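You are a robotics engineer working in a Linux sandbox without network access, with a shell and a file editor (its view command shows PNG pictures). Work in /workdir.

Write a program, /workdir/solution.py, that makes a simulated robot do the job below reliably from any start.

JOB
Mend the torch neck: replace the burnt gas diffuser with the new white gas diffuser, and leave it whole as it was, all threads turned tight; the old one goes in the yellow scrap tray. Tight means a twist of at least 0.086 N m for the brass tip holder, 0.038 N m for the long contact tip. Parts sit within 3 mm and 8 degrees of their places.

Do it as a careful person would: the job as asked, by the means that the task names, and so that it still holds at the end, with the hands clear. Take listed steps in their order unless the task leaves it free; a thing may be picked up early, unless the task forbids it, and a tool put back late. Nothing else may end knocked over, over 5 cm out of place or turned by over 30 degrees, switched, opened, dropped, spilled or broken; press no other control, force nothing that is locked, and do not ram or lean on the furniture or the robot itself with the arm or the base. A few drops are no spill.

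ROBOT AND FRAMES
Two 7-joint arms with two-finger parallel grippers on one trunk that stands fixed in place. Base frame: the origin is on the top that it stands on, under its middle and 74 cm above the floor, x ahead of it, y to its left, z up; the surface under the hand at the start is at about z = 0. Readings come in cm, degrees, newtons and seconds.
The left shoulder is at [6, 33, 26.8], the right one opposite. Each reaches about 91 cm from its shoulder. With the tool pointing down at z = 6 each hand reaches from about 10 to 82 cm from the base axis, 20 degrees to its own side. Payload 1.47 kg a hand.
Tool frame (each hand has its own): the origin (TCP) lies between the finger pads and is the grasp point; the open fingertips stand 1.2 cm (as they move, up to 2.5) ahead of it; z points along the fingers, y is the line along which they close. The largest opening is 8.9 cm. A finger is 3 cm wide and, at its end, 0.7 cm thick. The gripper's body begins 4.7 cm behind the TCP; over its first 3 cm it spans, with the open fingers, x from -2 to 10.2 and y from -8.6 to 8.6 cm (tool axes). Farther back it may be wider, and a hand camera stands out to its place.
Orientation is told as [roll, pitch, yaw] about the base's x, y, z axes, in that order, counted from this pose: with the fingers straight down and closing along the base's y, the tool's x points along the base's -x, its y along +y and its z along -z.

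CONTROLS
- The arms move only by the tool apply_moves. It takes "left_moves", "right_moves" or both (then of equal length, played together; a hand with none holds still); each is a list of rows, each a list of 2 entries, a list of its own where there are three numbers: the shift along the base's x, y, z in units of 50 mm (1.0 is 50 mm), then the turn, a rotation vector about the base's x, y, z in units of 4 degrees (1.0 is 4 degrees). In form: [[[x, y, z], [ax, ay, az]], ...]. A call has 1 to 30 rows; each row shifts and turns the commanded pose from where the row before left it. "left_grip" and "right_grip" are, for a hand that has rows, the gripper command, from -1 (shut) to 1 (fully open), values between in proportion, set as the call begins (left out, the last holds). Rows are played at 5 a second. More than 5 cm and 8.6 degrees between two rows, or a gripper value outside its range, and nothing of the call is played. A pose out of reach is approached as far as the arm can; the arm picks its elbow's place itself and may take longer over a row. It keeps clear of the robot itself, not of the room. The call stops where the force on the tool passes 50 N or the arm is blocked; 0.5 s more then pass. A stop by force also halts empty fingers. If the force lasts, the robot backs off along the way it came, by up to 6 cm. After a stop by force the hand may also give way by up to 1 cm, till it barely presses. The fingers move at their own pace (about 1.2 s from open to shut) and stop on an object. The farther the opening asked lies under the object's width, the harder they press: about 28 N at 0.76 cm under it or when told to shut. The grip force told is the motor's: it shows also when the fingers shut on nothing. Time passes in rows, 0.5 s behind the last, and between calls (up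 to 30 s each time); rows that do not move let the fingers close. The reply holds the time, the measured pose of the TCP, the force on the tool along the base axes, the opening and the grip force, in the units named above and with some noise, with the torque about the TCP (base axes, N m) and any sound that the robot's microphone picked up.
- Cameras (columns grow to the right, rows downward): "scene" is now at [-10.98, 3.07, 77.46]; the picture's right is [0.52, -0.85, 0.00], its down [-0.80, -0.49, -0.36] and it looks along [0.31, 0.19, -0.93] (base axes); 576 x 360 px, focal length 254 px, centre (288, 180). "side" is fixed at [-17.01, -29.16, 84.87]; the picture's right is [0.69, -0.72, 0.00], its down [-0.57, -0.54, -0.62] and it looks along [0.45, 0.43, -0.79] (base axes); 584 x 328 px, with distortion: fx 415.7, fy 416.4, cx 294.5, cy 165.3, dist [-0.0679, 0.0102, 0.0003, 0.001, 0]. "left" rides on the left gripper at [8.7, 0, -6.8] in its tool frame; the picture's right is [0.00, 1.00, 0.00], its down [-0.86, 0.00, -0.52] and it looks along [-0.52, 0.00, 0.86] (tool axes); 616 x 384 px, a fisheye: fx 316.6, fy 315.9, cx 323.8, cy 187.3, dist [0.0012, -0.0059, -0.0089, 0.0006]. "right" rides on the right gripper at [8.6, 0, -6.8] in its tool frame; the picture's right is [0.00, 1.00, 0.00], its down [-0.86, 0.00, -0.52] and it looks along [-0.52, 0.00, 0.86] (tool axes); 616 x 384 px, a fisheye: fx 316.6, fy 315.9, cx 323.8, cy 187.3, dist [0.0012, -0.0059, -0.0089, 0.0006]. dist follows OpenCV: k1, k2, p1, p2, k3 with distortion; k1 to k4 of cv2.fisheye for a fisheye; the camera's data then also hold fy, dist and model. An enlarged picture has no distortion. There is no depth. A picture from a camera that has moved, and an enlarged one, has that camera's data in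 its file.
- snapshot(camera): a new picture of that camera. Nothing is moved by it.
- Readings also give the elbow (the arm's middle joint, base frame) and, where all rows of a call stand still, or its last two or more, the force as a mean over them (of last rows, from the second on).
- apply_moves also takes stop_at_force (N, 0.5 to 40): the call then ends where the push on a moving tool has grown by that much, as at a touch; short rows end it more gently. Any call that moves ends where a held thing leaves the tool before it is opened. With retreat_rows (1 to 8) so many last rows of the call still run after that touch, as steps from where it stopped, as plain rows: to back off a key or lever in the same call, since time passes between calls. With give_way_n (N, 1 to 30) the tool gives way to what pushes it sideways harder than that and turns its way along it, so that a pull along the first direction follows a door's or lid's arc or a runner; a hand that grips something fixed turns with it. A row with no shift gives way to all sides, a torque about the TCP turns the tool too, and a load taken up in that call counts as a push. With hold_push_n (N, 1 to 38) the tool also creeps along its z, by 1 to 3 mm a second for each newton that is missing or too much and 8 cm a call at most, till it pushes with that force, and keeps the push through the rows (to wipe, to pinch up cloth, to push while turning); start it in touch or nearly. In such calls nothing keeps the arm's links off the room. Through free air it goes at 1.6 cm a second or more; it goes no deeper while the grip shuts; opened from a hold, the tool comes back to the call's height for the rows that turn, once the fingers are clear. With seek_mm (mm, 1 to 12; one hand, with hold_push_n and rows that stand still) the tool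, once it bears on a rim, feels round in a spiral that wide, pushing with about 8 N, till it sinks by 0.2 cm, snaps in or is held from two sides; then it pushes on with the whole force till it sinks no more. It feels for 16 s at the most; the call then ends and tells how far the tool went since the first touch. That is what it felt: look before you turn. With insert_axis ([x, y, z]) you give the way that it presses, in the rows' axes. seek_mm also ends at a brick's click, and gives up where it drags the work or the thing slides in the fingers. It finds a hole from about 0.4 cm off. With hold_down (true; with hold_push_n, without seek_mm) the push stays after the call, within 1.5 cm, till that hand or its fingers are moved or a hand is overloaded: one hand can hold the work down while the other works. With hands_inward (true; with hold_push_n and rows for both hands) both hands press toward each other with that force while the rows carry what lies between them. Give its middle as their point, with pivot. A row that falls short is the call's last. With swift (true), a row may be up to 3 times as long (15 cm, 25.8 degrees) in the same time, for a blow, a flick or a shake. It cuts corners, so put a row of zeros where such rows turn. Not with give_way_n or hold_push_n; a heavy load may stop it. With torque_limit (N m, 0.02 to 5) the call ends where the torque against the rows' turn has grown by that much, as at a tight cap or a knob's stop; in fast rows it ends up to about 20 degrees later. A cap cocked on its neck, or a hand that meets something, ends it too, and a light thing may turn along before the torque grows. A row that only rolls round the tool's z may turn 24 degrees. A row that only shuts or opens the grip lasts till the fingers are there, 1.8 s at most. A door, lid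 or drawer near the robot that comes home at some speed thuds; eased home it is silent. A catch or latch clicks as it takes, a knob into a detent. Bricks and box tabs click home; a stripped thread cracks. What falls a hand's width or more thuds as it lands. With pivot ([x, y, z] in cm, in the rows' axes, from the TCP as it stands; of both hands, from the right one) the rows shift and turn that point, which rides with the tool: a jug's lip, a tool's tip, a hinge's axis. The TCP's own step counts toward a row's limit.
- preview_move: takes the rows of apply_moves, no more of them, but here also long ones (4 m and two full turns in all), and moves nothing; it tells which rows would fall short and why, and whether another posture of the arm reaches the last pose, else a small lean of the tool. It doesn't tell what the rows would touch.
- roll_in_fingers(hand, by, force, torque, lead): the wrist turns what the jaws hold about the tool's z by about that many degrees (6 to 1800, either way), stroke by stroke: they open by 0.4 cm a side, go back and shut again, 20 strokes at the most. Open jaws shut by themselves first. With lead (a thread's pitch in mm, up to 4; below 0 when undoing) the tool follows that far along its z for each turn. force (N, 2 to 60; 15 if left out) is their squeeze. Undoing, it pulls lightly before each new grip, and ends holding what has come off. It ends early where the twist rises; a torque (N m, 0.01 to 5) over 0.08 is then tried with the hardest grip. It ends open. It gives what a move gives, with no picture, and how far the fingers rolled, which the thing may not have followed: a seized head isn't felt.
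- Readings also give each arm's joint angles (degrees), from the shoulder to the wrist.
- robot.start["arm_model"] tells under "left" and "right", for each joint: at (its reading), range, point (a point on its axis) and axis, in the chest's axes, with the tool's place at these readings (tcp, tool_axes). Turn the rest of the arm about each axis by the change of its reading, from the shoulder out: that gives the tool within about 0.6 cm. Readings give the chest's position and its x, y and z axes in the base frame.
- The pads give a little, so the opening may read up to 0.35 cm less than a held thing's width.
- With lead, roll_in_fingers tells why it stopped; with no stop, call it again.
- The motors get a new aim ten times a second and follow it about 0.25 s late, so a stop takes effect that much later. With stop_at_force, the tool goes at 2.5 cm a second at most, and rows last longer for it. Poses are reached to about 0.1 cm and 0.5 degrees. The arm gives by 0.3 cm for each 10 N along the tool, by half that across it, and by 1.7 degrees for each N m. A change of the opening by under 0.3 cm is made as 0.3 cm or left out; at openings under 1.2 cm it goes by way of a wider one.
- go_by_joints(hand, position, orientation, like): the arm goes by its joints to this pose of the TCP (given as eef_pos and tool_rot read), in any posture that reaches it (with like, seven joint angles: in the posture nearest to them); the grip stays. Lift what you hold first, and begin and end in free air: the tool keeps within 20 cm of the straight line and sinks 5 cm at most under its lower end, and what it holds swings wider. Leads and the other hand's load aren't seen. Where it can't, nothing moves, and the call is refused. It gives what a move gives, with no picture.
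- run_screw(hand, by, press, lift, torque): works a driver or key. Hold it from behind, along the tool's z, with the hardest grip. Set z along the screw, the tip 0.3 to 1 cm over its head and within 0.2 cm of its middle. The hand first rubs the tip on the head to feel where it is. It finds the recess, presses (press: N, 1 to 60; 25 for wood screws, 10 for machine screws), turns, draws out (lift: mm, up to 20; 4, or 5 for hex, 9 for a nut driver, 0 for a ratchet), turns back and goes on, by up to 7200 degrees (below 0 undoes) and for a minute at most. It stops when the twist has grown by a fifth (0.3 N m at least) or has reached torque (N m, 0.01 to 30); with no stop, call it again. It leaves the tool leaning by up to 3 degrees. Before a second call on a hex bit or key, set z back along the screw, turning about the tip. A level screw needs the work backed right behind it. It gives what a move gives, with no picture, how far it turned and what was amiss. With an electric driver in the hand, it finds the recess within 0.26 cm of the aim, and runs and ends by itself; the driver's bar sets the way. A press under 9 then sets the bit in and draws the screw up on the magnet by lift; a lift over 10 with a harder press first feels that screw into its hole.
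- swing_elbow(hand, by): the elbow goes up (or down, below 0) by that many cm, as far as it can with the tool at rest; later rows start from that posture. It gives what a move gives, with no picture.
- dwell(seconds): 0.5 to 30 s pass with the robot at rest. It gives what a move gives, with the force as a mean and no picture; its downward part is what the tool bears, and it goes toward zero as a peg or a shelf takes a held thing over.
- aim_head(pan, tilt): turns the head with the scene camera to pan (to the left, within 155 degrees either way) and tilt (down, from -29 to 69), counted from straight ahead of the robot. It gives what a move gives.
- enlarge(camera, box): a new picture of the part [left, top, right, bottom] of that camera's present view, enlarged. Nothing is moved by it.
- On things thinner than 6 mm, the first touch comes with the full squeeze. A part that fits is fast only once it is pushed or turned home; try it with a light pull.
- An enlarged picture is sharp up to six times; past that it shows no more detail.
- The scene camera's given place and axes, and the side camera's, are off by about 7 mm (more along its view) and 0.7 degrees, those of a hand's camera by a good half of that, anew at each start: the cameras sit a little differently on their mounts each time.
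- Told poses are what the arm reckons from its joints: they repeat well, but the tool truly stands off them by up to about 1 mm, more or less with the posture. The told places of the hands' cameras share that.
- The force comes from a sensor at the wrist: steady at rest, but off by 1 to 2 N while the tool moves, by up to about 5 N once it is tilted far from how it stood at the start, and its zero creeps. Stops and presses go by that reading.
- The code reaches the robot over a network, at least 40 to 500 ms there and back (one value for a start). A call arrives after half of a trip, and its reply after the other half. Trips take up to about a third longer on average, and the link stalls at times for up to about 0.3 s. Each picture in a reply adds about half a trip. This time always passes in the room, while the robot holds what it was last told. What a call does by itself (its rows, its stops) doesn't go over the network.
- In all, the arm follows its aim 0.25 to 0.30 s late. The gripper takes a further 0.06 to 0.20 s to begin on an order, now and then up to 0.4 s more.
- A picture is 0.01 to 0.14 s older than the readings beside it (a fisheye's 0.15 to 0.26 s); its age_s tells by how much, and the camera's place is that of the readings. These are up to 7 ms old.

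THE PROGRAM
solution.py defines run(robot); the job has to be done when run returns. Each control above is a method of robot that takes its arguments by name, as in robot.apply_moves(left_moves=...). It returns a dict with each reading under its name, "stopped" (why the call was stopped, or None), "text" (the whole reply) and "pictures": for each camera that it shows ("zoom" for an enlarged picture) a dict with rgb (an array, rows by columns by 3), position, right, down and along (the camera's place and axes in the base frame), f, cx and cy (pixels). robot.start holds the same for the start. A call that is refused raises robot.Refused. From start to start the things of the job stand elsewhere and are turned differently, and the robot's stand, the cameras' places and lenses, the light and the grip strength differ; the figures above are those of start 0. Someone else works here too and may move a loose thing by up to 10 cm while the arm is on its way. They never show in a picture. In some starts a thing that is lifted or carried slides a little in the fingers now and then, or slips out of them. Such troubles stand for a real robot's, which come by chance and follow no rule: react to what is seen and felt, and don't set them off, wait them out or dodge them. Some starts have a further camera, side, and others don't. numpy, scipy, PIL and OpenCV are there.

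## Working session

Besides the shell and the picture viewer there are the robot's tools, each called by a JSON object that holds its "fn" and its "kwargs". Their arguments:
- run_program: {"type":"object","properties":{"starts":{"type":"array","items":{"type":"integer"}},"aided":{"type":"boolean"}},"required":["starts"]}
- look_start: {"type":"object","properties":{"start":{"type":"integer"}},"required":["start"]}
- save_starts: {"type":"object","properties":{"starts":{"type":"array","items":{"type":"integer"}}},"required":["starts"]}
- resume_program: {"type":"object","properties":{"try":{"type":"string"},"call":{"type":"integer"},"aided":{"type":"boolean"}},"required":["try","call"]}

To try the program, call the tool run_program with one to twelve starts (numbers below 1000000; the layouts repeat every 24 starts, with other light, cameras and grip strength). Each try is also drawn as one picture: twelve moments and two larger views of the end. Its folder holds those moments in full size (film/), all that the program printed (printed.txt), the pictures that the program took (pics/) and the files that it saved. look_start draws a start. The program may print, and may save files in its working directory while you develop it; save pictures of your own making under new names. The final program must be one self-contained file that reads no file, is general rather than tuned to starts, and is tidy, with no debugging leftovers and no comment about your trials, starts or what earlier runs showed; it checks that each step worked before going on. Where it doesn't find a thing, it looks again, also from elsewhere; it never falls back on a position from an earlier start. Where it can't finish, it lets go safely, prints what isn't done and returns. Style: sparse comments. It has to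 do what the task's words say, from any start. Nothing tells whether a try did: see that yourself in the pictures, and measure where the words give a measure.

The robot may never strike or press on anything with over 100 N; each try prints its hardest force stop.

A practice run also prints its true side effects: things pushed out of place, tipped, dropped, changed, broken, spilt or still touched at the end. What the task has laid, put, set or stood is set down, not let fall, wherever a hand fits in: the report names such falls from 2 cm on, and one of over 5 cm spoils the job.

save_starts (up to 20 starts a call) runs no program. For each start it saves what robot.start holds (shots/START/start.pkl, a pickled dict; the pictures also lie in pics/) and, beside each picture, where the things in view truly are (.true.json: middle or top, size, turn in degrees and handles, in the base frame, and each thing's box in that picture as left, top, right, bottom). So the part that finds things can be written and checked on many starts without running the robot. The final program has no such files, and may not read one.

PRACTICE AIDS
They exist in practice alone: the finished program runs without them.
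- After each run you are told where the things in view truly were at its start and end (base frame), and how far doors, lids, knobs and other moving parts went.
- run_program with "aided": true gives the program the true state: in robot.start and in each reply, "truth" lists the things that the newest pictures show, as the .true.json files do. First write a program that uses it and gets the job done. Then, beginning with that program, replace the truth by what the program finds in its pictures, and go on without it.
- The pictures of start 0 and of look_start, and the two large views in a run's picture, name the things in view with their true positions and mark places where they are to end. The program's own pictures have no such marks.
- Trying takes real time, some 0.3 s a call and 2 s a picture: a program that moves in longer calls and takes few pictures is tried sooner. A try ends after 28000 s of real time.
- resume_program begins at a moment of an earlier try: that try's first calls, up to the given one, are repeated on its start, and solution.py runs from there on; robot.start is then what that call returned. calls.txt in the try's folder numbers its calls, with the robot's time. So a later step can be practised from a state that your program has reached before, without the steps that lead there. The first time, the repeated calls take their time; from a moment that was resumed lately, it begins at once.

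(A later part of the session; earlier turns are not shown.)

```bash
cd /workdir && sed -n 286,575p dev/s4_job.py
```

```text
            spots = changes(before, view, part) + [(self.room.board.centre + 2 * UP, 0.3)] * (part is NEW)
            spots = [(weight / (20 + apart(point, near) + 4 * height), point) for point, weight in spots
                     if (height := height_at(self.room.surroundings, point)) < WALL]
            spots.sort(key=lambda spot: -spot[0])
            note(" candidates", [(round(float(20 * w), 2), p[:2].round(1).tolist()) for w, p in spots[:8]])  # dbg
            guesses = []
            for _, point in spots[:6]:
                close = self.look(part.bounds(part.at(point, UP), 2 + part.length / 2))
                guesses.append(self.recognise(close, part, point))
                if guesses[-1][1] > 0.7:
                    break
            for guess, share in sorted(guesses, key=lambda item: -item[1]):
                pose = share > FAINT and self.inspect(part, guess)
                if pose:
                    return pose
                self.places.pop(part, None)
        return None

    # Moving

    def held_pose(self):
        rot = self.hand.rot
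        return Pose(self.hand.pos + rot @ self.in_hand.foot, rot @ self.in_hand.axis)

    def take_in(self, part, pose):
        rot = self.hand.rot
        self.places.pop(part, None)
        self.held, self.in_hand = part, Pose((pose.foot - self.hand.pos) @ rot, pose.axis @ rot)

    def check_hold(self, stopped=""):
        if self.held and ("left the tool" in stopped or self.hand.opening < 0.4):
            part, self.lost_at, self.held = self.held, self.held_pose().foot, None
            raise Setback(f"the {part.name} slipped out of the fingers")
        return stopped

    def move(self, way, **options):
        return self.check_hold(self.hand.follow(way, **options))

    def shift(self, by, **options):
        return self.check_hold(self.hand.shift(by, **options))

    def descend(self, pos, angles):
        """Go down to that pose with care; false if something is touched on the way."""
        return not self.move([(pos, angles)], step=0.5, stop_at_force=4.5) and self.hand.settle(pos, angles)

    def body(self):
        """Points of the hand and of what it holds, in the tool frame."""
        points = hull(self.hand.opening, self.hand.opening)
        if not self.held:
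            return points
        load = self.held.bounds(self.in_hand)
        return np.vstack([points, load, load + max(0, self.sag() - self.held.radius) * UP])

    def sag(self):
        """How far the held part could slide on toward the fingertips and still be held."""
        back = self.in_hand.foot[2] + min(0, self.held.length * self.in_hand.axis[2])
        return max(0, fingertip(self.hand.opening) - back - 0.3)

    @staticmethod
    def lowest(relief, points, pos, angles):
        """The least height of the TCP at which the points clear the relief."""
        offsets = points @ rotation(angles).T
        return (height_at(relief, pos + offsets) - offsets[:, 2]).max()

    def routes(self, pos, angles):
        """Ways to that pose over everything in the room. Loads are carried low and round what is high."""
        hand = self.hand
        count = int(max(apart(pos, hand.pos) / 2.5, np.linalg.norm(angles - hand.angles) / 8)) + 2
        turns, carrying = np.linspace(hand.angles, angles, count), self.held and apart(pos, hand.pos) > 8
        relief, body, ways = cv2.dilate(self.room.relief(self.places), disc(1.25)), self.body(), []
        for bow in (0, 4, -4, 8, -8, 12, -12) if carrying else (0,):
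            points = np.linspace(hand.pos, pos, count)
            points += bow * np.outer(np.sin(np.linspace(0, np.pi, count)), heading(bearing(pos - hand.pos) + 90))
            out = apart(points, hand.base)
            points[:, :2] += ((points - hand.base) * np.maximum(0, min(out[0], out[-1], 26) / out - 1)[:, None])[:, :2]
            floor = np.array([self.lowest(relief, body, p, a) for p, a in zip(points, turns)]) + 1.5
            floor = np.max([floor, np.r_[floor[1:], 0], np.r_[0, floor[:-1]]], 0)
            floor = np.minimum(np.maximum.accumulate(floor), np.maximum.accumulate(floor[::-1])[::-1])
            points[:, 2] = floor if carrying else np.maximum(points[:, 2], floor)
            points[0, 2] = max(points[0, 2], hand.pos[2])
            points[-1, 2] = max(points[-1, 2], pos[2])
            if floor.max() < 45:
                ways.append((floor.mean() + 0.1 * abs(bow), list(zip(points, turns)) + [(pos, angles)]))
        return [way for _, way in sorted(ways, key=lambda item: item[0])]

    def travel(self, pos, angles, then=()):
        """Go there if that pose, and those to follow, are in reach."""
        if self.hand.is_at(pos, angles, 0.3):
            return True
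        way = next((way for way in self.routes(pos, angles)[:3] if self.hand.reaches(way + list(then))), None)
        if way is None:
            note("  no way to", pos, angles)  # dbg
            return False
        stopped = self.move(way)
        if not stopped and not self.hand.is_at(pos, angles, 0.4):
            stopped = self.move(way[-1:]) if self.hand.is_at(pos, angles, 1.5) else "short"
        if stopped:
            note("!!! travel stopped", stopped, pos, angles, self.hand.pos, self.hand.angles)  # dbg
            self.shift(3 * UP)
        elif self.hand.read("elbow")[2] < 48 and not angles[:2].any():
            self.check_hold(self.hand.raise_elbow())
        return not stopped

    def unwind(self):
        """Bring the arm back into its easy posture, away from everything."""
        pos = np.array(RIGHT_AT_EASE["position"], float)
        if any(self.travel(pos - lower * UP, np.array([0, 0, self.hand.yaw_at(pos, twist)]))
               for twist, lower in product((-90, self.hand.twist), (0, 8))):
            with suppress(self.robot.Refused):
                self.hand.call("go_by_joints", hand="right", **RIGHT_AT_EASE)
            note("UNWIND", self.hand.read("joint angles"))  # dbg

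    def hover(self, part, height, twists=TWISTS):
        """Bring the camera over a part, at least that high and with nothing in between."""
        point, (picture, at, rot) = part.middle(self.places[part]), self.lens
        relief, body = cv2.dilate(self.room.relief(self.places), disc(1.0)), self.body()
        screens, options = self.room.relief(self.places, without=part), []
        for pitch, twist in product((0, 25, -20), twists):
            angles = np.array([0, pitch, self.hand.yaw_at(point, twist)])
            pos = point - rotation(angles)[:, 2] * (height - point[2])
            rise = max(0, self.lowest(relief, body, pos, angles) + 1 - pos[2])
            eye = pos + rise * UP + rotation(angles) @ ((picture["position"] - at) @ rot)
            hidden = hidden_share(screens, part.outline(self.places[part], eye, 0.4)[0], eye)
            cramp = max(0, 25 - apart(pos - 25 * rotation(angles)[:, 2], self.hand.base))
            effort = abs(pitch) / 5 + abs(twist + 90) / 100 + abs(twist - self.hand.twist) / 80
            options.append((rise + 20 * hidden + 2 * cramp + effort, pos + rise * UP, angles))
        options.sort(key=lambda option: option[0])
        return any(self.travel(pos, angles) for cost, pos, angles in options if cost < 40)

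    # Taking and leaving parts off the neck

    def holds(self, part, pose, turn_up):
        """Ways to set the fingers on the part. Each has its cost, the tool's angles, the point that the
        fingertips go down to, how much higher they may stay, and the width between them.
        """
        middle = part.middle(pose)
        nominal = self.hand.yaw_at(middle, -90)
        if is_lying(pose):
            yaws = nominal + 90 - (nominal + 90 - bearing(pose.axis) - np.arange(0, 360, 90)) % 360
        else:
            yaws = [yaw for yaw in nominal + np.arange(60, -255, -15) if abs(pose.axis @ heading(yaw + 90)) < 0.2]
        pitches, offsets = (0, 20, -15, 40, -30, STAND_UP_PITCH), (0, 0.6, -0.6, 1.1, -1.1, 2.3, -2.3, 3.3)
        for yaw, pitch, offset in product(yaws, pitches, offsets):
            along, cost = pose.axis @ heading(yaw), abs(yaw - nominal) / 120 + abs(pitch) / 5 + 2 * abs(offset)
            if not is_lying(pose):
                up = pose.axis * np.sign(pose.axis[2])
                anchor = middle + (part.pinch - part.length / 2) * up + offset * heading(yaw)
                spare, width, fits = 0.18 + part.length / 8, 2 * part.radius, abs(offset) < 1.2 and pitch < 45
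                cost -= 14 * (turn_up and pose.axis[2] < 0 and pitch == -30)
            elif abs(along) < 0.4:
                anchor, spare, width = middle - UP + offset * heading(yaw), 0.7, part.length
                fits = abs(offset) < 1.2 and pitch < 45 and abs(pose.axis[2]) * part.length < 1
                cost += 6
            else:
                place = part.at(middle, -pose.axis) if part.reversible and along < 0 else pose
                height = offset + (part.turn if pitch == STAND_UP_PITCH else part.hold)
                anchor, spare = place.foot + height * place.axis - UP, 0.7
                if pitch == STAND_UP_PITCH:
                    width, fits = part.width(height), turn_up and place.axis @ heading(yaw) > 0 and offset == 0
                    cost -= 20
                else:
                    width, fits = part.width(height + np.array([-1.4, 0, 1.4])).max(), -0.9 < height < part.length + 0.9
            if fits:
                yield cost, np.array([0, pitch, yaw]), anchor, spare, width

    def grasps(self, part, pose, turn_up):
        """Those ways to take the part that leave the hand clear of everything else, best first."""
        reliefs = ([cv2.dilate(self.room.relief(self.places, part), disc(margin)) for margin in (0.75, 0.25)]
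                   + [self.room.relief(self.places, part, brush) for brush in (0.5, 1.25)])
        options = []
        for cost, angles, anchor, spare, width in self.holds(part, pose, turn_up):
            sine = np.sin(np.radians(angles[1]))
            tip = anchor - 1.45 * sine * heading(angles[2]) + 1.5 * abs(sine) * UP
            pos = tip - rotation(angles)[:, 2] * fingertip(width)
            for grade, play in product(range(len(reliefs)), (1.4, 0.7)):
                opening = min(width + play, FULL_OPENING)
                points = np.vstack([hull(opening, width), hull(width, width)])
                fingers = points[:, 2] > -2
                rise = max(0, self.lowest(reliefs[grade], points[fingers], pos, angles) + 0.1 - pos[2],
                           self.lowest(reliefs[min(grade, 1)], points[~fingers], pos, angles) + 0.1 - pos[2])
                if rise <= spare:
                    grasp = Grasp(pos + rise * UP, angles, opening, width)
                    options.append((cost + 4 * rise + 3 * grade + (play < 1), grasp))
                if rise < 0.2:
                    break
        return [grasp for _, grasp in sorted(options, key=lambda option: option[0])]

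    def pick(self, part, turn_up):
        """Take the part from where it was just seen."""
        pose, tried, blocked = self.places[part], set(), 0
        for grasp in self.grasps(part, pose, turn_up):
            if tuple(grasp.angles) in tried or blocked > 2:
                continue
            tried.add(tuple(grasp.angles))
            tips = (hull(grasp.width, grasp.width) @ rotation(grasp.angles).T + grasp.pos)[:, 2].min()
            above = grasp.pos + max(3.0, part.top(pose) + 1.5 - tips) * UP
            if abs(self.hand.opening - grasp.opening) > 0.3:
                self.hand.grip(grasp.opening)
            if not self.travel(above, grasp.angles, then=[(grasp.pos, grasp.angles)]):
                continue
            note("  grasp", grasp.angles, grasp.opening, grasp.pos - part.middle(pose))  # dbg
            seen = self.confirm(part, pose, 0.5)
            pos = grasp.pos + (part.middle(seen) - part.middle(pose)) * (1, 1, 0)
            self.hand.settle(pos * (1, 1, 0) + above[2] * UP, grasp.angles)
            if not self.descend(pos, grasp.angles):
                note("  descent stopped", self.hand.pos - pos, self.hand.read("contact_force"))  # dbg
                self.shift((above[2] - self.hand.pos[2]) * UP)
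                self.confirm(part, seen, 0.15)
                blocked += 1
                continue
            self.close_on(part, self.confirm(part, seen, 0.25), grasp.width)
            self.shift(2.5 * UP, step=0.6)
            return
        self.drag_clear(part)
        raise Setback(f"the fingers found no room round the {part.name}")

    def drag_clear(self, part):
        """Press the shut fingers on the part and draw it into the open."""
        pose, relief = self.places[part], self.room.relief(self.places, without=part)
        middle, options = part.middle(pose), []
        room, ends = elbow_room(relief, self.room.level(middle)), np.outer((-0.35, 0, 0.35), part.length * pose.axis)
        nominal = self.hand.yaw_at(middle, -90)
        for turn in range(0, 360, 20):
            pull = np.outer(np.linspace(0, 3.5, 6), heading(turn))
            free = height_at(room, middle + pull[:, None] + ends).min(1)
            if free.min() < min(free[0], part.radius) - 0.3 or free[-1] < free[0] + 0.4:
                continue
            for yaw, x, y in product(nominal + np.arange(60, -240, -20), (0, 1, -1), (0, 0.5, -0.5)):
                angles = np.array([0, 0, yaw])
                pos = middle * (1, 1, 0) + rotation(angles) @ (x, y, -fingertip(0)) + part.top(pose) * UP
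                if all(self.lowest(relief, hull(0.3, 0), pos + step, angles) < pos[2] - 0.1 for step in pull[::2]):
                    rolls_off = is_lying(pose) * abs(heading(yaw + 90) @ heading(turn))
                    cost = -min(free[-1], 4) + 0.5 * abs(x) + abs(y) + rolls_off + abs(yaw - nominal) / 200
                    options.append((cost, pos, angles, pull[-1]))
        self.hand.grip(0)
        for _, pos, angles, pull in sorted(options, key=lambda option: option[0])[:40]:
            if self.travel(pos + 3 * UP, angles, then=[(pos, angles), (pos + pull, angles)]):
                note("  drag", part.name, pos - middle, angles, pull)  # dbg
                self.move([(pos - 0.4 * UP, angles)], step=0.25, stop_at_force=3)
                note("  drag", self.hand.pos - pos, self.hand.read("contact_force"))  # dbg
                self.shift(pull, step=0.25, hold_push_n=6)
                note("  drag", self.hand.pos - pos, self.hand.read("contact_force"))  # dbg
                self.places[part] = Pose(pose.foot + pull / (1 + is_lying(pose)), pose.axis)
                self.shift(3 * UP, step=0.6)
                return

    def confirm(self, part, pose, within):
        """The part's pose from a fresh look; a setback if it is no longer there."""
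        view = self.look(part.bounds(pose, 0.6))
        outline = part.outline(pose, view.origin)[0]
        screens = cv2.dilate(self.room.relief(self.places, without=part), disc(0.25))
        if hidden_share(screens, outline, view.origin) + self.hand.hides(outline, view.origin).mean() > 0.6:
            note("  confirm hidden")  # dbg
            return pose
        slack = (0.15, 0.15, 0.02, 0, 0, 0 if is_standing(pose) else 3)
        seen, share = self.fit(view, part, [pose], within if within > 0.3 else 0, slack)
        note("  confirm", part.name, seen.foot - pose.foot, share, view.likeness(part, seen))  # dbg
        if share < (0.2 if is_lying(pose) else 0.33) or apart(part.middle(seen), part.middle(pose)) > within:
            raise Setback(f"the {part.name} has been moved")
        return seen

    def close_on(self, part, pose, width):
        self.hand.grip(0)
        note("  closed", part.name, self.hand.opening, self.hand.read("contact_force"))  # dbg
        if not 0.4 < self.hand.opening < width + 0.5:
            raise Setback(f"the fingers missed the {part.name}")
        across, middle = self.hand.rot[:, 1], part.middle(pose)
        self.take_in(part, part.at(middle - across * ((middle - self.hand.pos) @ across), pose.axis))

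    def lean_in_hand(self):
        """The held part's tilt from upright while the fingers point down."""
        return np.degrees(np.arctan2(-self.in_hand.axis[0], -self.in_hand.axis[2]))

    def tool_for(self, point, angles):
        """The TCP's place at which the held part's lowest point rests on that point's level."""
        part, rot = self.held, rotation(angles)
        axis = rot @ self.in_hand.axis
        below = max(r * np.hypot(*axis[:2]) - (h - part.length / 2) * axis[2] for r, h in part.wall)
        return point + below * UP - rot @ part.middle(self.in_hand)

    def attitudes(self):
        """Pitches of the tool that would set the held part down, the most useful first."""
        if abs(self.in_hand.axis[1]) > 0.7:
            return [0.0]
        tilts = (0, 180, 90, -90) if self.held.reversible else (0, 90, -90, 180)
        pitches = [(tilt - self.lean_in_hand() + 180) % 360 - 180 for tilt in tilts]
        return [float(np.clip(p, -33, 63)) for p in pitches if -42 < p < 70] or [0.0]

    def free_spots(self, nearest):
        """Places on the mat from that far off the arm's base, those with the most room round them first."""
```

```bash
cd /workdir && cat dev/s1_vision.py
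```

```text
"""Replace the burnt gas diffuser of a torch neck. Lengths in cm, angles in degrees."""
import re
from collections import namedtuple
from contextlib import suppress
from functools import cached_property, lru_cache
from itertools import product

import cv2
import numpy as np
from scipy.optimize import least_squares
from scipy.spatial.transform import Rotation as Rot

UP = np.array([0.0, 0.0, 1.0])

# A round part's place: the middle of its lower end, and the way to its upper end.
Pose = namedtuple("Pose", "foot axis")


# A colour: ranges of log(red / green), log(blue / green) and log(brightness), counted from the green mat's.
MAT = (-0.09, 0.09), (-0.06, 0.06), (-0.9, 9)
PAPER = (0.12, 0.27), (0.01, 0.15), (0, 9)
STEEL = (0.09, 0.32), (-0.02, 0.18), (-0.5, 9)
WHITE = (0.14, 0.31), (-0.04, 0.18), (-0.3, 9)
BURNT = (0.3, 0.52), (-0.16, 0.07), (-9, 0.3)
COPPER = (((0.3, 0.9), (-0.6, -0.12), (-9, 9)), ((0.58, 1.5), (-3, -0.4), (-9, 9)),
          ((0.3, 0.9), (-0.12, 0.32), (-9, -0.3)))
RED = (0.7, 1.6), (-0.35, 0.15), (-9, 9)
BLUE = (-0.45, 0.15), (0.3, 1.0), (-9, 9)
WOOD = (0.26, 0.48), (-0.37, -0.09), (-9, 9)
YELLOW = (0.29, 0.61), (-1.9, -0.5), (-9, 9)


class Failure(Exception):
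    """The job cannot go on."""


class Setback(Exception):
    """A step went amiss; the part has to be looked for and taken anew."""


def unit(v):
    v = np.asarray(v, float)
    return v / np.linalg.norm(v, axis=-1, keepdims=True)


def heading(angle, rise=0.0):
    angle, rise = np.radians([angle, rise])
    return np.array([np.cos(angle) * np.cos(rise), np.sin(angle) * np.cos(rise), np.sin(rise)])


def bearing(v):
    return np.degrees(np.arctan2(v[1], v[0]))


def apart(a, b):
    return np.linalg.norm(np.asarray(a)[..., :2] - np.asarray(b)[..., :2], axis=-1)


class Shape:
    """A body of revolution. wall, bore and rims (its sharp edges) are (radius, height) pairs."""

    def __init__(self, wall, rims, bore=((-1, 0), (-1, 1)), blank=(0, 0)):
        self.wall, self.bore = np.array(wall, float), np.array(bore, float)
        self.rims, self.blank = rims, blank
        self.radius, self.length = self.wall.max(0)

    def width(self, height):
        return 2 * np.interp(height, self.wall[:, 1], self.wall[:, 0])

    def bounds(self, pose, margin=0.0):
        ends = np.array([pose.foot, pose.foot + pose.axis * self.length])
        return (ends[:, None] + np.r_[np.eye(3), -np.eye(3)] * (self.radius + margin)).reshape(-1, 3)

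    def middle(self, pose):
        return pose.foot + pose.axis * self.length / 2

    def top(self, pose):
        return pose.foot[2] + self.length * max(0, pose.axis[2]) + self.radius * np.hypot(*pose.axis[:2])

    def at(self, middle, axis):
        return Pose(middle - axis * self.length / 2, axis)

    def outline(self, pose, eye, step=0.12):
        """Points and tangents of the edges that are seen from eye."""
        gap = eye - pose.foot
        high = gap @ pose.axis
        out = gap - high * pose.axis
        far = np.linalg.norm(out)
        frame = np.array([out / far, np.cross(pose.axis, out / far), pose.axis])
        points, tangents = [], []
        for r, h in self.rims:
            t = np.linspace(0, 2 * np.pi, max(12, int(2 * np.pi * r / step)), endpoint=False)
            points.append(np.c_[r * np.cos(t), r * np.sin(t), h + 0 * t])
            tangents.append(np.c_[-np.sin(t), np.cos(t), 0 * t])
        for (r0, h0), (r1, h1) in zip(self.wall, self.wall[1:]):
            if h1 - h0 < 0.2 or self.blank[0] < (h0 + h1) / 2 < self.blank[1]:
                continue
            slope = (r1 - r0) / (h1 - h0)
            c = (r0 + slope * (high - h0)) / far
            if abs(c) < 0.9:
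                h = np.arange(h0 + step / 2, h1, step)
                r = r0 + slope * (h - h0)
                for s in (np.sqrt(1 - c * c), -np.sqrt(1 - c * c)):
                    points.append(np.c_[r * c, r * s, h])
                    tangents.append(np.tile([slope * c, slope * s, 1], (len(h), 1)))
        points, tangents = np.vstack(points), np.vstack(tangents)
        sight = unit(np.array([far, 0, high]) - points)
        q = points[:, None] + np.geomspace(0.05, self.length + 2, 40)[:, None] * sight[:, None]
        r, h = np.hypot(q[..., 0], q[..., 1]), q[..., 2]
        solid = ((h > 0.01) & (h < self.length - 0.01)
                 & (r < np.interp(h, self.wall[:, 1], self.wall[:, 0]) - 0.01)
                 & (r > np.interp(h, self.bore[:, 1], self.bore[:, 0]) + 0.01))
        seen = ~solid.any(1)
        return pose.foot + points[seen] @ frame, tangents[seen] @ frame


class Part(Shape):
    """seat: its foot's height on the neck. Measured from its foot: where the fingertips go when it
    stands (pinch), where it is taken when it lies (hold) and where to be stood up (turn).
    """

    def __init__(self, name, colour, seat, pinch, hold, turn, reversible=False, **shape):
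        super().__init__(**shape)
        self.name, self.colour, self.seat, self.reversible = name, colour, seat, reversible
        self.pinch, self.hold, self.turn = pinch, hold, turn

    def skin(self, pose, eye):
        """Points that show the part's own colour and not the mirrored mat."""
        sight = unit(eye - self.middle(pose))
        out = sight + UP - pose.axis * ((sight + UP) @ pose.axis)
        frame = np.array([unit(out), np.cross(pose.axis, unit(out))])
        hollow = self.bore[0, 0] > 0
        if hollow and abs(pose.axis[2]) > 0.7:
            t, end = np.linspace(-1.5, 1.5, 24), -int(pose.axis[2] > 0)
            r, h = ((self.wall[end] + self.bore[end]) / 2)[:, None, None]
        else:
            t = np.tile(np.linspace(-0.5, 0.5, 3), 8)
            h = np.repeat(np.linspace(0.1 if hollow else 0.45, 0.9, 8), 3)[:, None] * self.length
            r = self.width(h) / 2
        return pose.foot + h * pose.axis + r * np.c_[np.cos(t), np.sin(t)] @ frame


def sleeve(length):
    wall = [(0.925, 0), (0.975, 0.05), (0.975, length - 0.05), (0.925, length)]
    return dict(wall=wall, bore=[(0.53, 0), (0.53, length)], rims=wall + [(0.53, 0.05), (0.53, length - 0.05)],
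                reversible=True)


NOZZLE = Part("nozzle", STEEL, seat=6.5, pinch=3.4, hold=3.5, turn=3.9,
              wall=[(1.38, 0), (1.38, 5.47), (1.08, 8)], bore=[(1.18, 0), (1.18, 5.47), (0.85, 8)],
              rims=[(1.38, 0), (1.18, 0), (1.08, 8), (0.85, 8)])
HOLDER = Part("tip holder", COPPER, seat=10.3, pinch=0.2, hold=0.8, turn=2.8, blank=(0, 0.95),
              wall=[(0.78, 0), (0.78, 0.95), (0.68, 0.96), (0.68, 1.525), (0.625, 1.58), (0.495, 1.59),
                    (0.495, 3.245), (0.25, 4)],
              rims=[(0.68, 1.525), (0.625, 1.58), (0.25, 4)])
WASHER = Part("washer", RED, seat=9.7, pinch=0.12, hold=0.3, turn=0.9, **sleeve(0.6))
OLD = Part("burnt diffuser", BURNT, seat=7.7, pinch=0.5, hold=1.0, turn=1.95, **sleeve(2.0))
NEW = Part("new diffuser", WHITE, seat=7.7, pinch=0.5, hold=1.0, turn=1.95, **sleeve(2.0))
MOUTH = Shape([(1.08, 0), (1.08, 0.05)], [(1.08, 0.05), (0.85, 0.05)], bore=[(0.85, 0), (0.85, 0.05)])
STUD_TOP = 11.1
NECK = Shape([(1.35, 5.5), (1.35, 6.5), (1.05, 6.51), (1.05, 7.6), (0.48, 7.61), (0.48, 10.2), (0.3, STUD_TOP)],
             [(1.35, 6.5), (0.3, STUD_TOP)], blank=(7.6, STUD_TOP))


def tints_of(rgb):
    """Logarithms of red against green, blue against green and brightness."""
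    light = np.log(cv2.GaussianBlur(rgb.astype(np.float32), (0, 0), 1) + 4)
    return light[..., [0, 2, 1]] - light[..., 1:2] * np.float32([1, 1, 0])


def commonest_tint(rgb):
    tints = tints_of(rgb)[::2, ::2, :2].reshape(-1, 2)
    middle = max(tints[::97], key=lambda tint: (abs(tints[::7] - tint) < 0.03).all(1).sum())
    return np.median(tints[(abs(tints - middle) < 0.05).all(1)], 0)


def has(colour, tints):
    return np.any([((tints > box[:, 0]) & (tints < box[:, 1])).all(-1) for box in np.reshape(colour, (-1, 3, 2))], 0)


class View:
    """A picture with its camera. mount corrects the camera's told place and axes; cast is the mat's tint."""

    def __init__(self, picture, mount, cast):
        self.picture, self.rgb, self.cast = picture, picture["rgb"], cast
        self.size = np.array(self.rgb.shape[1::-1])
        self.focal = np.array([picture["f"], picture.get("fy", picture["f"])])
        self.centre = np.array([picture["cx"], picture["cy"]])
        self.bend = picture["dist"] if picture.get("model") == "fisheye" else None
        u, _, vt = np.linalg.svd(np.array([picture[k] for k in ("right", "down", "along")], float))
        self.told_axes = u @ vt
        self.remount(mount)
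        self.tone = cv2.GaussianBlur(np.sqrt(self.rgb.astype(np.float32) + 8) * 16, (0, 0), 1.2)
        self.grain = float(np.median(np.linalg.norm(np.diff(self.tone[::4], axis=1), axis=2)))

    def remount(self, mount):
        self.origin = self.picture["position"] + mount[:3] @ self.told_axes
        self.axes = Rot.from_rotvec(mount[3:]).as_matrix() @ self.told_axes

    def _bent(self, angle):
        return angle * (1 + sum(k * angle ** (2 * i + 2) for i, k in enumerate(self.bend)))

    def project(self, points):
        q = (np.asarray(points, float) - self.origin) @ self.axes.T
        if self.bend is None:
            return self.centre + self.focal * q[..., :2] / np.maximum(q[..., 2:], 1e-3)
        r = np.linalg.norm(q[..., :2], axis=-1, keepdims=True) + 1e-9
        return self.centre + self.focal * q[..., :2] / r * self._bent(np.minimum(np.arctan2(r, q[..., 2:]), 1.3))

    def on_level(self, pixels, z):
        q = (np.asarray(pixels, float) - self.centre) / self.focal
        if self.bend is not None:
            r = np.linalg.norm(q, axis=-1, keepdims=True) + 1e-9
            angle = r
            for _ in range(6):
                angle = np.minimum(angle + r - self._bent(angle), 1.3)
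            q = q / r * np.tan(angle)
        ray = np.concatenate([q, np.ones_like(q[..., :1])], -1) @ self.axes
        return self.origin + ray * (z - self.origin[2]) / ray[..., 2:]

    def shows(self, pixels, margin=3):
        return ((pixels > margin) & (pixels < self.size - margin)).all(-1)

    def scale(self, point):
        """Pixels to a centimetre at that point."""
        return self.focal[0] / ((point - self.origin) @ self.axes[2])

    @cached_property
    def tints(self):
        """The picture's tints and brightness, counted from the mat's. Glare counts as white."""
        tints = tints_of(self.rgb)
        tints[..., :2] -= self.cast
        tints[(self.rgb.max(2) >= 250) & (self.rgb.min(2) > 175), :2] = np.mean(PAPER[:2], 1)
        mat = has(MAT, tints)
        tints[..., 2] -= np.median(tints[mat, 2] if mat.any() else tints[..., 2])
        return tints

    def likeness(self, part, pose):
        """The share of the part's skin that has its colour."""
        pixels = self.project(part.skin(pose, self.origin))
        return has(part.colour, self.sample(self.tints, pixels[None])).mean()

    def sample(self, image, pixels):
        pixels = pixels.astype(np.float32)
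        return cv2.remap(image, pixels[..., 0], pixels[..., 1], cv2.INTER_LINEAR, borderMode=cv2.BORDER_REPLICATE)

    def trace(self, shape, pose, step=0.12, keep=None):
        """The shape's edges here: points, their pixels and the normals in the picture."""
        points, tangents = shape.outline(pose, self.origin, step)
        pixels = self.project(points)
        along = unit(self.project(points + 0.01 * tangents) - pixels + 1e-9)
        use = self.shows(pixels) & (True if keep is None else keep(points))
        return points[use], pixels[use], along[use, ::-1] * [1, -1]

    def nearest_edges(self, pixels, normals, reach):
        """How far along each normal an edge lies, and how clear it is (0 to 1)."""
        steps = np.arange(-np.ceil(2 * reach) - 2, np.ceil(2 * reach) + 3)
        line = pixels[:, None] + steps[:, None] * normals[:, None]
        side = 1.5 * normals[:, None, ::-1] * [1, -1]
        tone = sum(self.sample(self.tone, line + k * side) for k in (-1, 0, 1)) / 3
        slope = np.linalg.norm(np.gradient(tone, axis=1), axis=2)
        before, here, after = slope[:, :-2], slope[:, 1:-1], slope[:, 2:]
        clear = np.clip(here / (4 * self.grain + 0.8) - 0.5, 0, 1) * (here > before) * (here >= after)
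        best = (clear * here ** 0.3 * np.exp(-0.5 * (steps[1:-1] / reach) ** 2)).argmax(1)
        a, b, c, clear = (m[np.arange(len(best)), best] for m in (before, here, after, clear))
        return steps[1:-1][best] + np.clip(0.5 * (a - c) / (a - 2 * b + c - 1e-9), -0.5, 0.5), clear


def refine(views, shape, pose, slack, frame=np.eye(3), keep=None, rough=0.12):
    """Fit a pose to the edges in the views; gives it with the share of its outline that is found.

    slack is how far the pose may be off along (cm) and about (degrees) the columns of frame.
    """
    free = np.kron(np.eye(2), frame) * np.r_[slack[:3], np.radians(slack[3:])]
    spent = np.zeros(6)
    for width in list(np.geomspace(rough, 0.02, 7)) + [0.015, 0.015]:
        middle, rows, gaps, hits = shape.middle(pose), [np.eye(6)], [-spent], []
        for view in views:
            points, pixels, normals = view.trace(shape, pose, keep=keep)
            if len(points) < 12:
                return pose, 0.0
            scale = view.scale(middle)
            reach = max(1.5, width * scale)
            gap, clear = view.nearest_edges(pixels, normals, reach)
            grad = np.stack([((view.project(points + 1e-3 * e) - pixels) * normals).sum(1) / 1e-3
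                             for e in np.eye(3)], 1)
            weight = np.sqrt(clear / (1 + (gap / (0.7 * reach)) ** 2) ** 2) / (2 * reach)
            rows.append(np.c_[grad, np.cross(points - middle, grad)] @ free * weight[:, None])
            gaps.append(gap * weight)
            hits.append(clear * (np.abs(gap) < max(1.2, 0.02 * scale)))
        change = np.linalg.lstsq(np.vstack(rows), np.concatenate(gaps), rcond=None)[0]
        spent += change
        move = free @ change
        pose = shape.at(middle + move[:3], Rot.from_rotvec(move[3:]).apply(pose.axis))
    return pose, float(np.concatenate(hits).mean())


def slide(view, shape, poses, reach, keep, by_colour):
    """Shift each pose sideways by up to reach to where it suits the picture best; best first."""
    scale = view.scale(shape.middle(poses[0]))
    shrink = min(1.0, 22 / scale)
    span = int(reach * shrink * scale) + 1

    def shrunk(image):
        return cv2.resize(image, None, fx=shrink, fy=shrink, interpolation=cv2.INTER_AREA)

    def field(image):
        return np.pad(cv2.GaussianBlur(image, (0, 0), 0.8), span + 1)

    def total(fields, pixels):
        corners = np.round((np.clip(pixels, 0, view.size - 1) + 0.5) * shrink + 0.5).astype(int)
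        return sum(f[v:v + 2 * span + 1, u:u + 2 * span + 1] for f, (u, v) in zip(fields, corners))

    dx, dy = (cv2.Sobel(shrunk(view.tone), cv2.CV_32F, i, 1 - i, scale=1 / 8) for i in (1, 0))
    xx, xy, yy = (dx * dx).sum(2), (dx * dy).sum(2), (dy * dy).sum(2)
    strength, slant = np.sqrt(xx + yy), 0.5 * np.arctan2(2 * xy, xx - yy)
    strength = strength / (strength + 5 + 3 * view.grain)
    edges = [field(strength * (np.cos(slant - k * np.pi / 12) ** 8 - 0.2)) for k in range(12)]
    hue = field(shrunk(np.float32(has(shape.colour, view.tints)))) if by_colour else None
    found = []
    for pose in poses:
        _, pixels, normals = view.trace(shape, pose, 0.2, keep)
        if len(pixels) < 12:
            continue
        bins = np.round(np.arctan2(normals[:, 1], normals[:, 0]) * 12 / np.pi).astype(int) % 12
        score = total([edges[k] for k in bins], pixels) / len(pixels) ** 0.8
        if by_colour:
            skin = view.project(shape.skin(pose, view.origin))
            score *= (total([hue] * len(skin), skin) / len(skin)) ** 2
        v, u = np.unravel_index(score.argmax(), score.shape)
        middle = shape.middle(pose)
        there = view.on_level(view.project(middle) + (np.array([u, v]) - span) / shrink, middle[2])
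        found.append((score[v, u], shape.at(there, pose.axis)))
    return [pose for _, pose in sorted(found, key=lambda item: -item[0])]


def triangulate(views, points):
    """The point nearest to each view's line of sight through its point."""
    sights = [unit(point - view.origin) for view, point in zip(views, points)]
    across = [np.eye(3) - np.outer(sight, sight) for sight in sights]
    return np.linalg.solve(sum(across), sum(a @ view.origin for a, view in zip(across, views)))


def reconcile(views, part, first, second):
    """One pose from those that two views gave each by itself, with its share of found edges."""
    if first.axis @ second.axis < 0:
        second = part.at(part.middle(second), -second.axis)
    foot, top = (triangulate(views, [pose.foot + h * pose.axis for pose in (first, second)]) for h in (0, part.length))
    starts = [first, second] + [part.at((foot + top) / 2, way * unit(axis))
                                for axis in (first.axis, second.axis, top - foot)
                                for way in ((1,) if part.reversible else (1, -1))]
    return max((refine(views, part, pose, (0.4, 0.4, 0.4, 8, 8, 8), rough=0.2) for pose in starts),
               key=lambda fit: fit[1])
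```

```bash
cd /workdir && cat dev/s2_room.py dev/s3_hand.py
```

```text
CELL = 0.25
CORNER = np.array([-15.0, -105.0])
GRID = np.dstack(np.meshgrid(np.arange(CORNER[0], 90, CELL), np.arange(CORNER[1], 65, CELL), 0, indexing="ij"))
WALL = 99.0


class Slab:
    """A square thing on the mat, told by its colour."""

    def __init__(self, name, colour, side, height):
        self.name, self.colour, self.side, self.height = name, colour, side, height
        self.centre = self.turn = None

    def inset(self, points):
        """How far inside its outline the points are."""
        gap = points - self.centre
        return self.side / 2 - np.maximum(abs(gap @ heading(self.turn)), abs(gap @ heading(self.turn + 90)))

    def locate(self, views):
        fits = []
        for view in views:
            mask = cv2.morphologyEx(np.uint8(has(self.colour, view.tints)), cv2.MORPH_OPEN, np.ones((3, 3)))
            for contour in cv2.findContours(mask, cv2.RETR_EXTERNAL, cv2.CHAIN_APPROX_NONE)[0]:
                edge = view.on_level(contour[:, 0], 0)
                area = cv2.contourArea(cv2.convexHull(edge[:, :2].astype(np.float32)))
                if not 0.75 < area / self.side ** 2 < 1.6 or not view.shows(contour[:, 0]).all():
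                    continue
                beside = view.project(edge + 1.5 * unit(edge - edge.mean(0)))
                if has(MAT, view.sample(view.tints, beside[None])).mean() > 0.55:
                    fits.append(self._fit(view.origin, edge))
        fits = sorted((fit for fit in fits if fit.cost < 4 and 0.57 < fit.x[3] < 0.79), key=lambda fit: fit.cost)
        note("slab", self.name, [(f.x, round(f.cost, 2)) for f in fits])  # dbg
        if fits:
            self.centre, self.turn = np.r_[fits[0].x[:2], 0], fits[0].x[2]
        return bool(fits)

    def _fit(self, eye, edge):
        ways = np.array([heading(a) for a in range(0, 360, 10)])
        extent = (edge @ ways.T).max(0)

        def misfit(x):
            low = np.array([np.r_[x[:2], 0] + x[3] * self.side * heading(x[2] + a) for a in range(45, 360, 90)])
            high = eye + (low + self.height * UP - eye) * eye[2] / (eye[2] - self.height)
            return np.r_[(np.r_[low, high] @ ways.T).max(0) - extent, 10 * (x[3] - 0.68)]

        centre, _, turn = cv2.minAreaRect(edge[:, :2].astype(np.float32))
        return least_squares(misfit, [*centre, turn, 0.68], loss="cauchy", f_scale=0.4)


def disc(radius):
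    return cv2.getStructuringElement(cv2.MORPH_ELLIPSE, (2 * round(radius / CELL) + 1,) * 2)


def height_at(relief, points):
    i, j = np.moveaxis(np.round((points[..., :2] - CORNER) / CELL).astype(int), -1, 0)
    return relief[np.clip(i, 0, relief.shape[0] - 1), np.clip(j, 0, relief.shape[1] - 1)]


def hidden_share(relief, points, eye):
    """The share of the points that the relief hides from eye."""
    lines = points[:, None] + np.arange(0.6, 14, 0.25)[:, None] * unit(eye - points)[:, None]
    return (height_at(relief, lines) > lines[..., 2]).any(1).sum() / max(1, len(points))


def elbow_room(relief, level):
    """Everywhere the distance to the nearest thing that stands higher than that level."""
    return cv2.distanceTransform(np.uint8(relief < level + 0.1), cv2.DIST_L2, 5) * CELL


class Room:
    """What stands on the mat, as a map of heights."""

    def __init__(self):
        self.plate = Slab("blue stand", BLUE, side=12, height=2.0)
        self.board = Slab("spares board", WOOD, side=12, height=0.9)
        self.tray = Slab("yellow tray", YELLOW, side=11, height=2.8)
        self.slabs = (self.plate, self.board, self.tray)
        self.surroundings = None

    def survey(self, views):
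        """True if the stand, the board and the tray are all in the views."""
        if not all([slab.locate(views) for slab in self.slabs]):
            return False
        mat, paper = np.zeros((2,) + GRID.shape[:2], bool)
        for view in views:
            pixels = view.project(GRID)
            tints, shown = view.sample(view.tints, pixels), view.shows(pixels)
            mat |= shown & has(MAT, tints)
            if abs(view.origin[1] - self.plate.centre[1]) < 25:
                paper |= shown & has(PAPER, tints)
        for slab in self.slabs:
            mat |= slab.inset(GRID) > -1.5
        mat = cv2.morphologyEx(mat.astype(np.uint8), cv2.MORPH_OPEN, disc(0.75))
        mat = largest_patch(cv2.morphologyEx(mat, cv2.MORPH_CLOSE, disc(0.75)))
        table = cv2.fillConvexPoly(np.zeros_like(mat), cv2.convexHull(cv2.findNonZero(mat)), 1)
        self.surroundings = np.where(table, np.where(mat, 0, 8), WALL).astype(np.float32)
        ahead = (GRID[..., 0] > self.plate.centre[0]) & (apart(GRID, self.plate.centre) < 45)
        paper = cv2.morphologyEx((paper & ahead).astype(np.uint8), cv2.MORPH_OPEN, disc(0.25))
        if paper.sum() * CELL ** 2 > 100:
            self._add_leaflet(GRID[largest_patch(paper) > 0])
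        return True

    def _add_leaflet(self, points):
        """The leaflet leans back from the longest straight edge that it turns to the stand."""
        def foot(angle):
            depth = points @ heading(angle)
            return points[depth < depth.min() + 0.8]

        angle = max(np.arange(-40, 40.1, 0.5), key=lambda a: len(foot(a)))
        back, along = heading(angle), heading(angle + 90)
        depth, across = GRID @ back - (points @ back).min(), GRID @ along
        ends = foot(angle) @ along
        hidden = max(0, 42 - np.ptp(ends))
        note("leaflet", angle, (points @ back).min(), ends.min(), ends.max())  # dbg
        under = (depth > -0.3) & (depth < 22) & (across > ends.min() - hidden) & (across < ends.max() + hidden)
        self.surroundings[under] = np.clip(1 + 1.8 * depth[under], 0, 27)

    def level(self, point):
        """The height of what a part would rest on there."""
        for slab, level in zip(self.slabs, (self.plate.height, self.board.height, 0.4)):
            if slab.inset(point) > 0:
                return level
        return 0.0

    def relief(self, places, without=None, brush=0):
        """brush: how far the fingers may reach into the doubtful edges of the surroundings."""
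        relief = cv2.erode(self.surroundings, disc(brush))
        tray, plate = self.tray.inset(GRID), self.plate.inset(GRID)
        raised = [(tray > 0, 0.4), ((tray > 0) & (tray < 0.5), self.tray.height),
                  (self.board.inset(GRID) > 0, self.board.height), (apart(GRID, self.board.centre) < 0.5, 1.7),
                  (plate > 0, self.plate.height), (plate > 3.7, 4.1), (apart(GRID, self.plate.centre) < 1.4, STUD_TOP)]
        for part, pose in places.items():
            if part is without:
                continue
            run = part.length * pose.axis * (1, 1, 0)
            share = np.clip((GRID - pose.foot) @ run / (run @ run + 1e-6), 0, 1)
            raised.append((apart(GRID, pose.foot + share[..., None] * run) < part.radius, part.top(pose)))
        for where, height in raised:
            relief[where] = np.maximum(relief[where], height)
        return relief


def largest_patch(mask):
    _, labels, stats, _ = cv2.connectedComponentsWithStats(mask)
    return (labels == 1 + stats[1:, cv2.CC_STAT_AREA].argmax()).astype(np.uint8)


def changes(before, after, part):
    """Points at which a view differs from an earlier one, and how much that looks like the part."""
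    pixels = np.dstack(np.meshgrid(*map(np.arange, after.size)))
    was = before.sample(before.tints, before.project(after.on_level(pixels, 0.5)))
    now, near = after.tints, np.ones((3, 3))
    shade = cv2.blur(now - was, (41, 41))[..., 2:] * np.float32([0, 0, 1])
    excess = np.maximum(now - shade - cv2.dilate(was, near), cv2.erode(was, near) - now + shade)
    changed = (excess > (0.08, 0.08, 0.22)).any(2)
    weight = cv2.GaussianBlur(np.float32(changed * (0.2 + has(part.colour, now))), (0, 0), 3 + 0.6 * part.length)
    peaks = (weight > 0.07) & (weight >= cv2.dilate(weight, np.ones((int(17 + 5 * part.length),) * 2)))
    return list(zip(after.on_level(pixels[peaks], 1.0), weight[peaks]))


FULL_OPENING = 8.9
STILL = [[0, 0, 0], [0, 0, 0]]


def rotation(angles):
    return Rot.from_euler("xyz", angles, degrees=True).as_matrix() @ np.diag([-1.0, 1.0, -1.0])


def fingertip(opening):
    """How far the fingertips stand ahead of the TCP."""
    return np.interp(opening, [0, 1.4, 2, 2.8, 3.5, 4.5, 6, 8.9], [2.44, 2.54, 2.55, 2.52, 2.47, 2.37, 2.11, 1.25])


def lattice(xs, ys, zs):
    return np.stack(np.meshgrid(xs, ys, zs), -1).reshape(-1, 3)


@lru_cache(maxsize=256)
def hull(opening, shut_to):
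    """Points on the fingers, the gripper, its camera and the wrist, in the tool frame."""
    half, tip = opening / 2, fingertip(shut_to)
    sides = np.array([[-1], [1]])
    ring = np.array([heading(a) for a in range(0, 360, 20)])
    return np.vstack([
        lattice(np.linspace(-1.45, 1.45, 7), sides * (half + np.array([0, 0.35, 0.7])), np.arange(tip, -1, -0.7)),
        lattice(np.linspace(-1.3, 1.3, 4), sides * (half + np.array([0.7, 1.3])), [tip - 1.5, -1]),
        lattice([-1.2, 0, 1.2], sides * (half + np.array([1, 1.7, 2.4])), [tip - 3.5, -3]),
        lattice([-2, 0, 2], np.linspace(-1, 1, 11) * max(5.5, half + 4.2), [-4.7]),
        lattice([-3, 3], np.linspace(-5.5, 5.5, 8), [-8, -11, -14]),
        lattice([4, 6, 8, 10.2], [-2, 0, 2], [-4.7, -7, -9]),
        *[radius * ring - depth * UP for radius, depth in ((5, 17), (6, 21), (10, 25), (10, 30))]])


class Hand:
    def __init__(self, robot, side):
        self.robot, self.side, self.reading = robot, side, robot.start
        self.base = np.add(robot.start["chest position"], robot.start["arm_model"][side]["point"][0])

    def read(self, name):
        return np.array(self.reading[f"{self.side}_{name}"], float)

    @property
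    def pos(self):
        return self.read("eef_pos")

    @property
    def rot(self):
        return rotation(self.read("tool_rot"))

    @property
    def opening(self):
        return float(self.read("grip_width"))

    @property
    def flipped(self):
        """Whether the wrist is bent the other way than usual."""
        return self.read("joint angles")[5] < 0

    @property
    def twist(self):
        return self.read("joint angles")[6] - 180 * self.flipped

    @property
    def angles(self):
        """Roll, pitch and yaw, with the yaw counted on through whole turns as the wrist is wound."""
        angles = self.read("tool_rot")
        angles[2] += 360 * np.round((self.yaw_at(self.pos, self.twist) - angles[2]) / 360)
        return angles

    def yaw_at(self, point, twist):
        """The tool's yaw over that point with the last joint at about that angle."""
        return bearing(point - self.base) + (180 + twist) * (1 if self.side == "left" else -1)

    def call(self, control, **arguments):
        self.reading = getattr(self.robot, control)(**arguments)
        return self.reading["stopped"] or ""

    def play(self, rows, **options):
        for i in range(0, len(rows), 30):
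            stopped = self.call("apply_moves", **{f"{self.side}_moves": rows[i:i + 30]}, **options)
            if stopped:
                return stopped
        return ""

    def rows(self, way, step, turn):
        pos, angles, rows = self.pos, self.angles, []
        for to, to_angles in way:
            count = int(np.ceil(max(1, np.linalg.norm(to - pos) / step, np.linalg.norm(to_angles - angles) / turn)))
            frames = [rotation(a) for a in np.linspace(angles, to_angles, count + 1)]
            for before, after in zip(frames, frames[1:]):
                spin = Rot.from_matrix(after @ before.T).as_rotvec(degrees=True)
                rows.append([((to - pos) / count / 5).tolist(), (spin / 4).tolist()])
            pos, angles = to, to_angles
        return rows

    def reaches(self, way):
        way = way[::-1][::len(way) // 24 + 1][::-1]
        text = self.robot.preview_move(**{f"{self.side}_moves": self.rows(way, 400, 170)})["text"]
        return "fall short" not in text

    def follow(self, way, step=3.0, **options):
        return self.play(self.rows(way, step, 8) + [STILL], **options)

    def shift(self, by, step=3.0, **options):
        count = max(1, int(np.ceil(np.linalg.norm(by) / step)))
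        return self.play([[(np.asarray(by) / count / 5).tolist(), [0, 0, 0]]] * count + [STILL], **options)

    def is_at(self, pos, angles, within):
        lean = Rot.from_matrix(self.rot @ rotation(angles).T).magnitude()
        return np.linalg.norm(self.pos - pos) < within and lean < 0.15 * within

    def settle(self, pos, angles):
        for _ in range(4):
            if self.is_at(pos, angles, 0.03) or self.follow([(pos, angles)], step=1.0):
                break
        return self.is_at(pos, angles, 0.15)

    def grip(self, opening):
        command = float(np.clip(2 * opening / FULL_OPENING - 1, -1, 1))
        return self.play([STILL], **{f"{self.side}_grip": command})

    def raise_elbow(self):
        return self.call("swing_elbow", hand=self.side, by=30)

    def hides(self, points, eye):
        """Which points lie behind the fingers as seen from eye."""
        p, e = (points - self.pos) @ self.rot, (eye - self.pos) @ self.rot
        enter = np.maximum(0, np.maximum((-1.5 - p[:, 0]) / (e[0] - p[:, 0]), (p[:, 2] - 2.55) / (p[:, 2] - e[2])))
        leave = (1.5 - p[:, 0]) / (e[0] - p[:, 0])
        return (enter < leave) & (abs(p[:, 1]) * (1 - enter) > self.opening / 2 - 0.05)
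```

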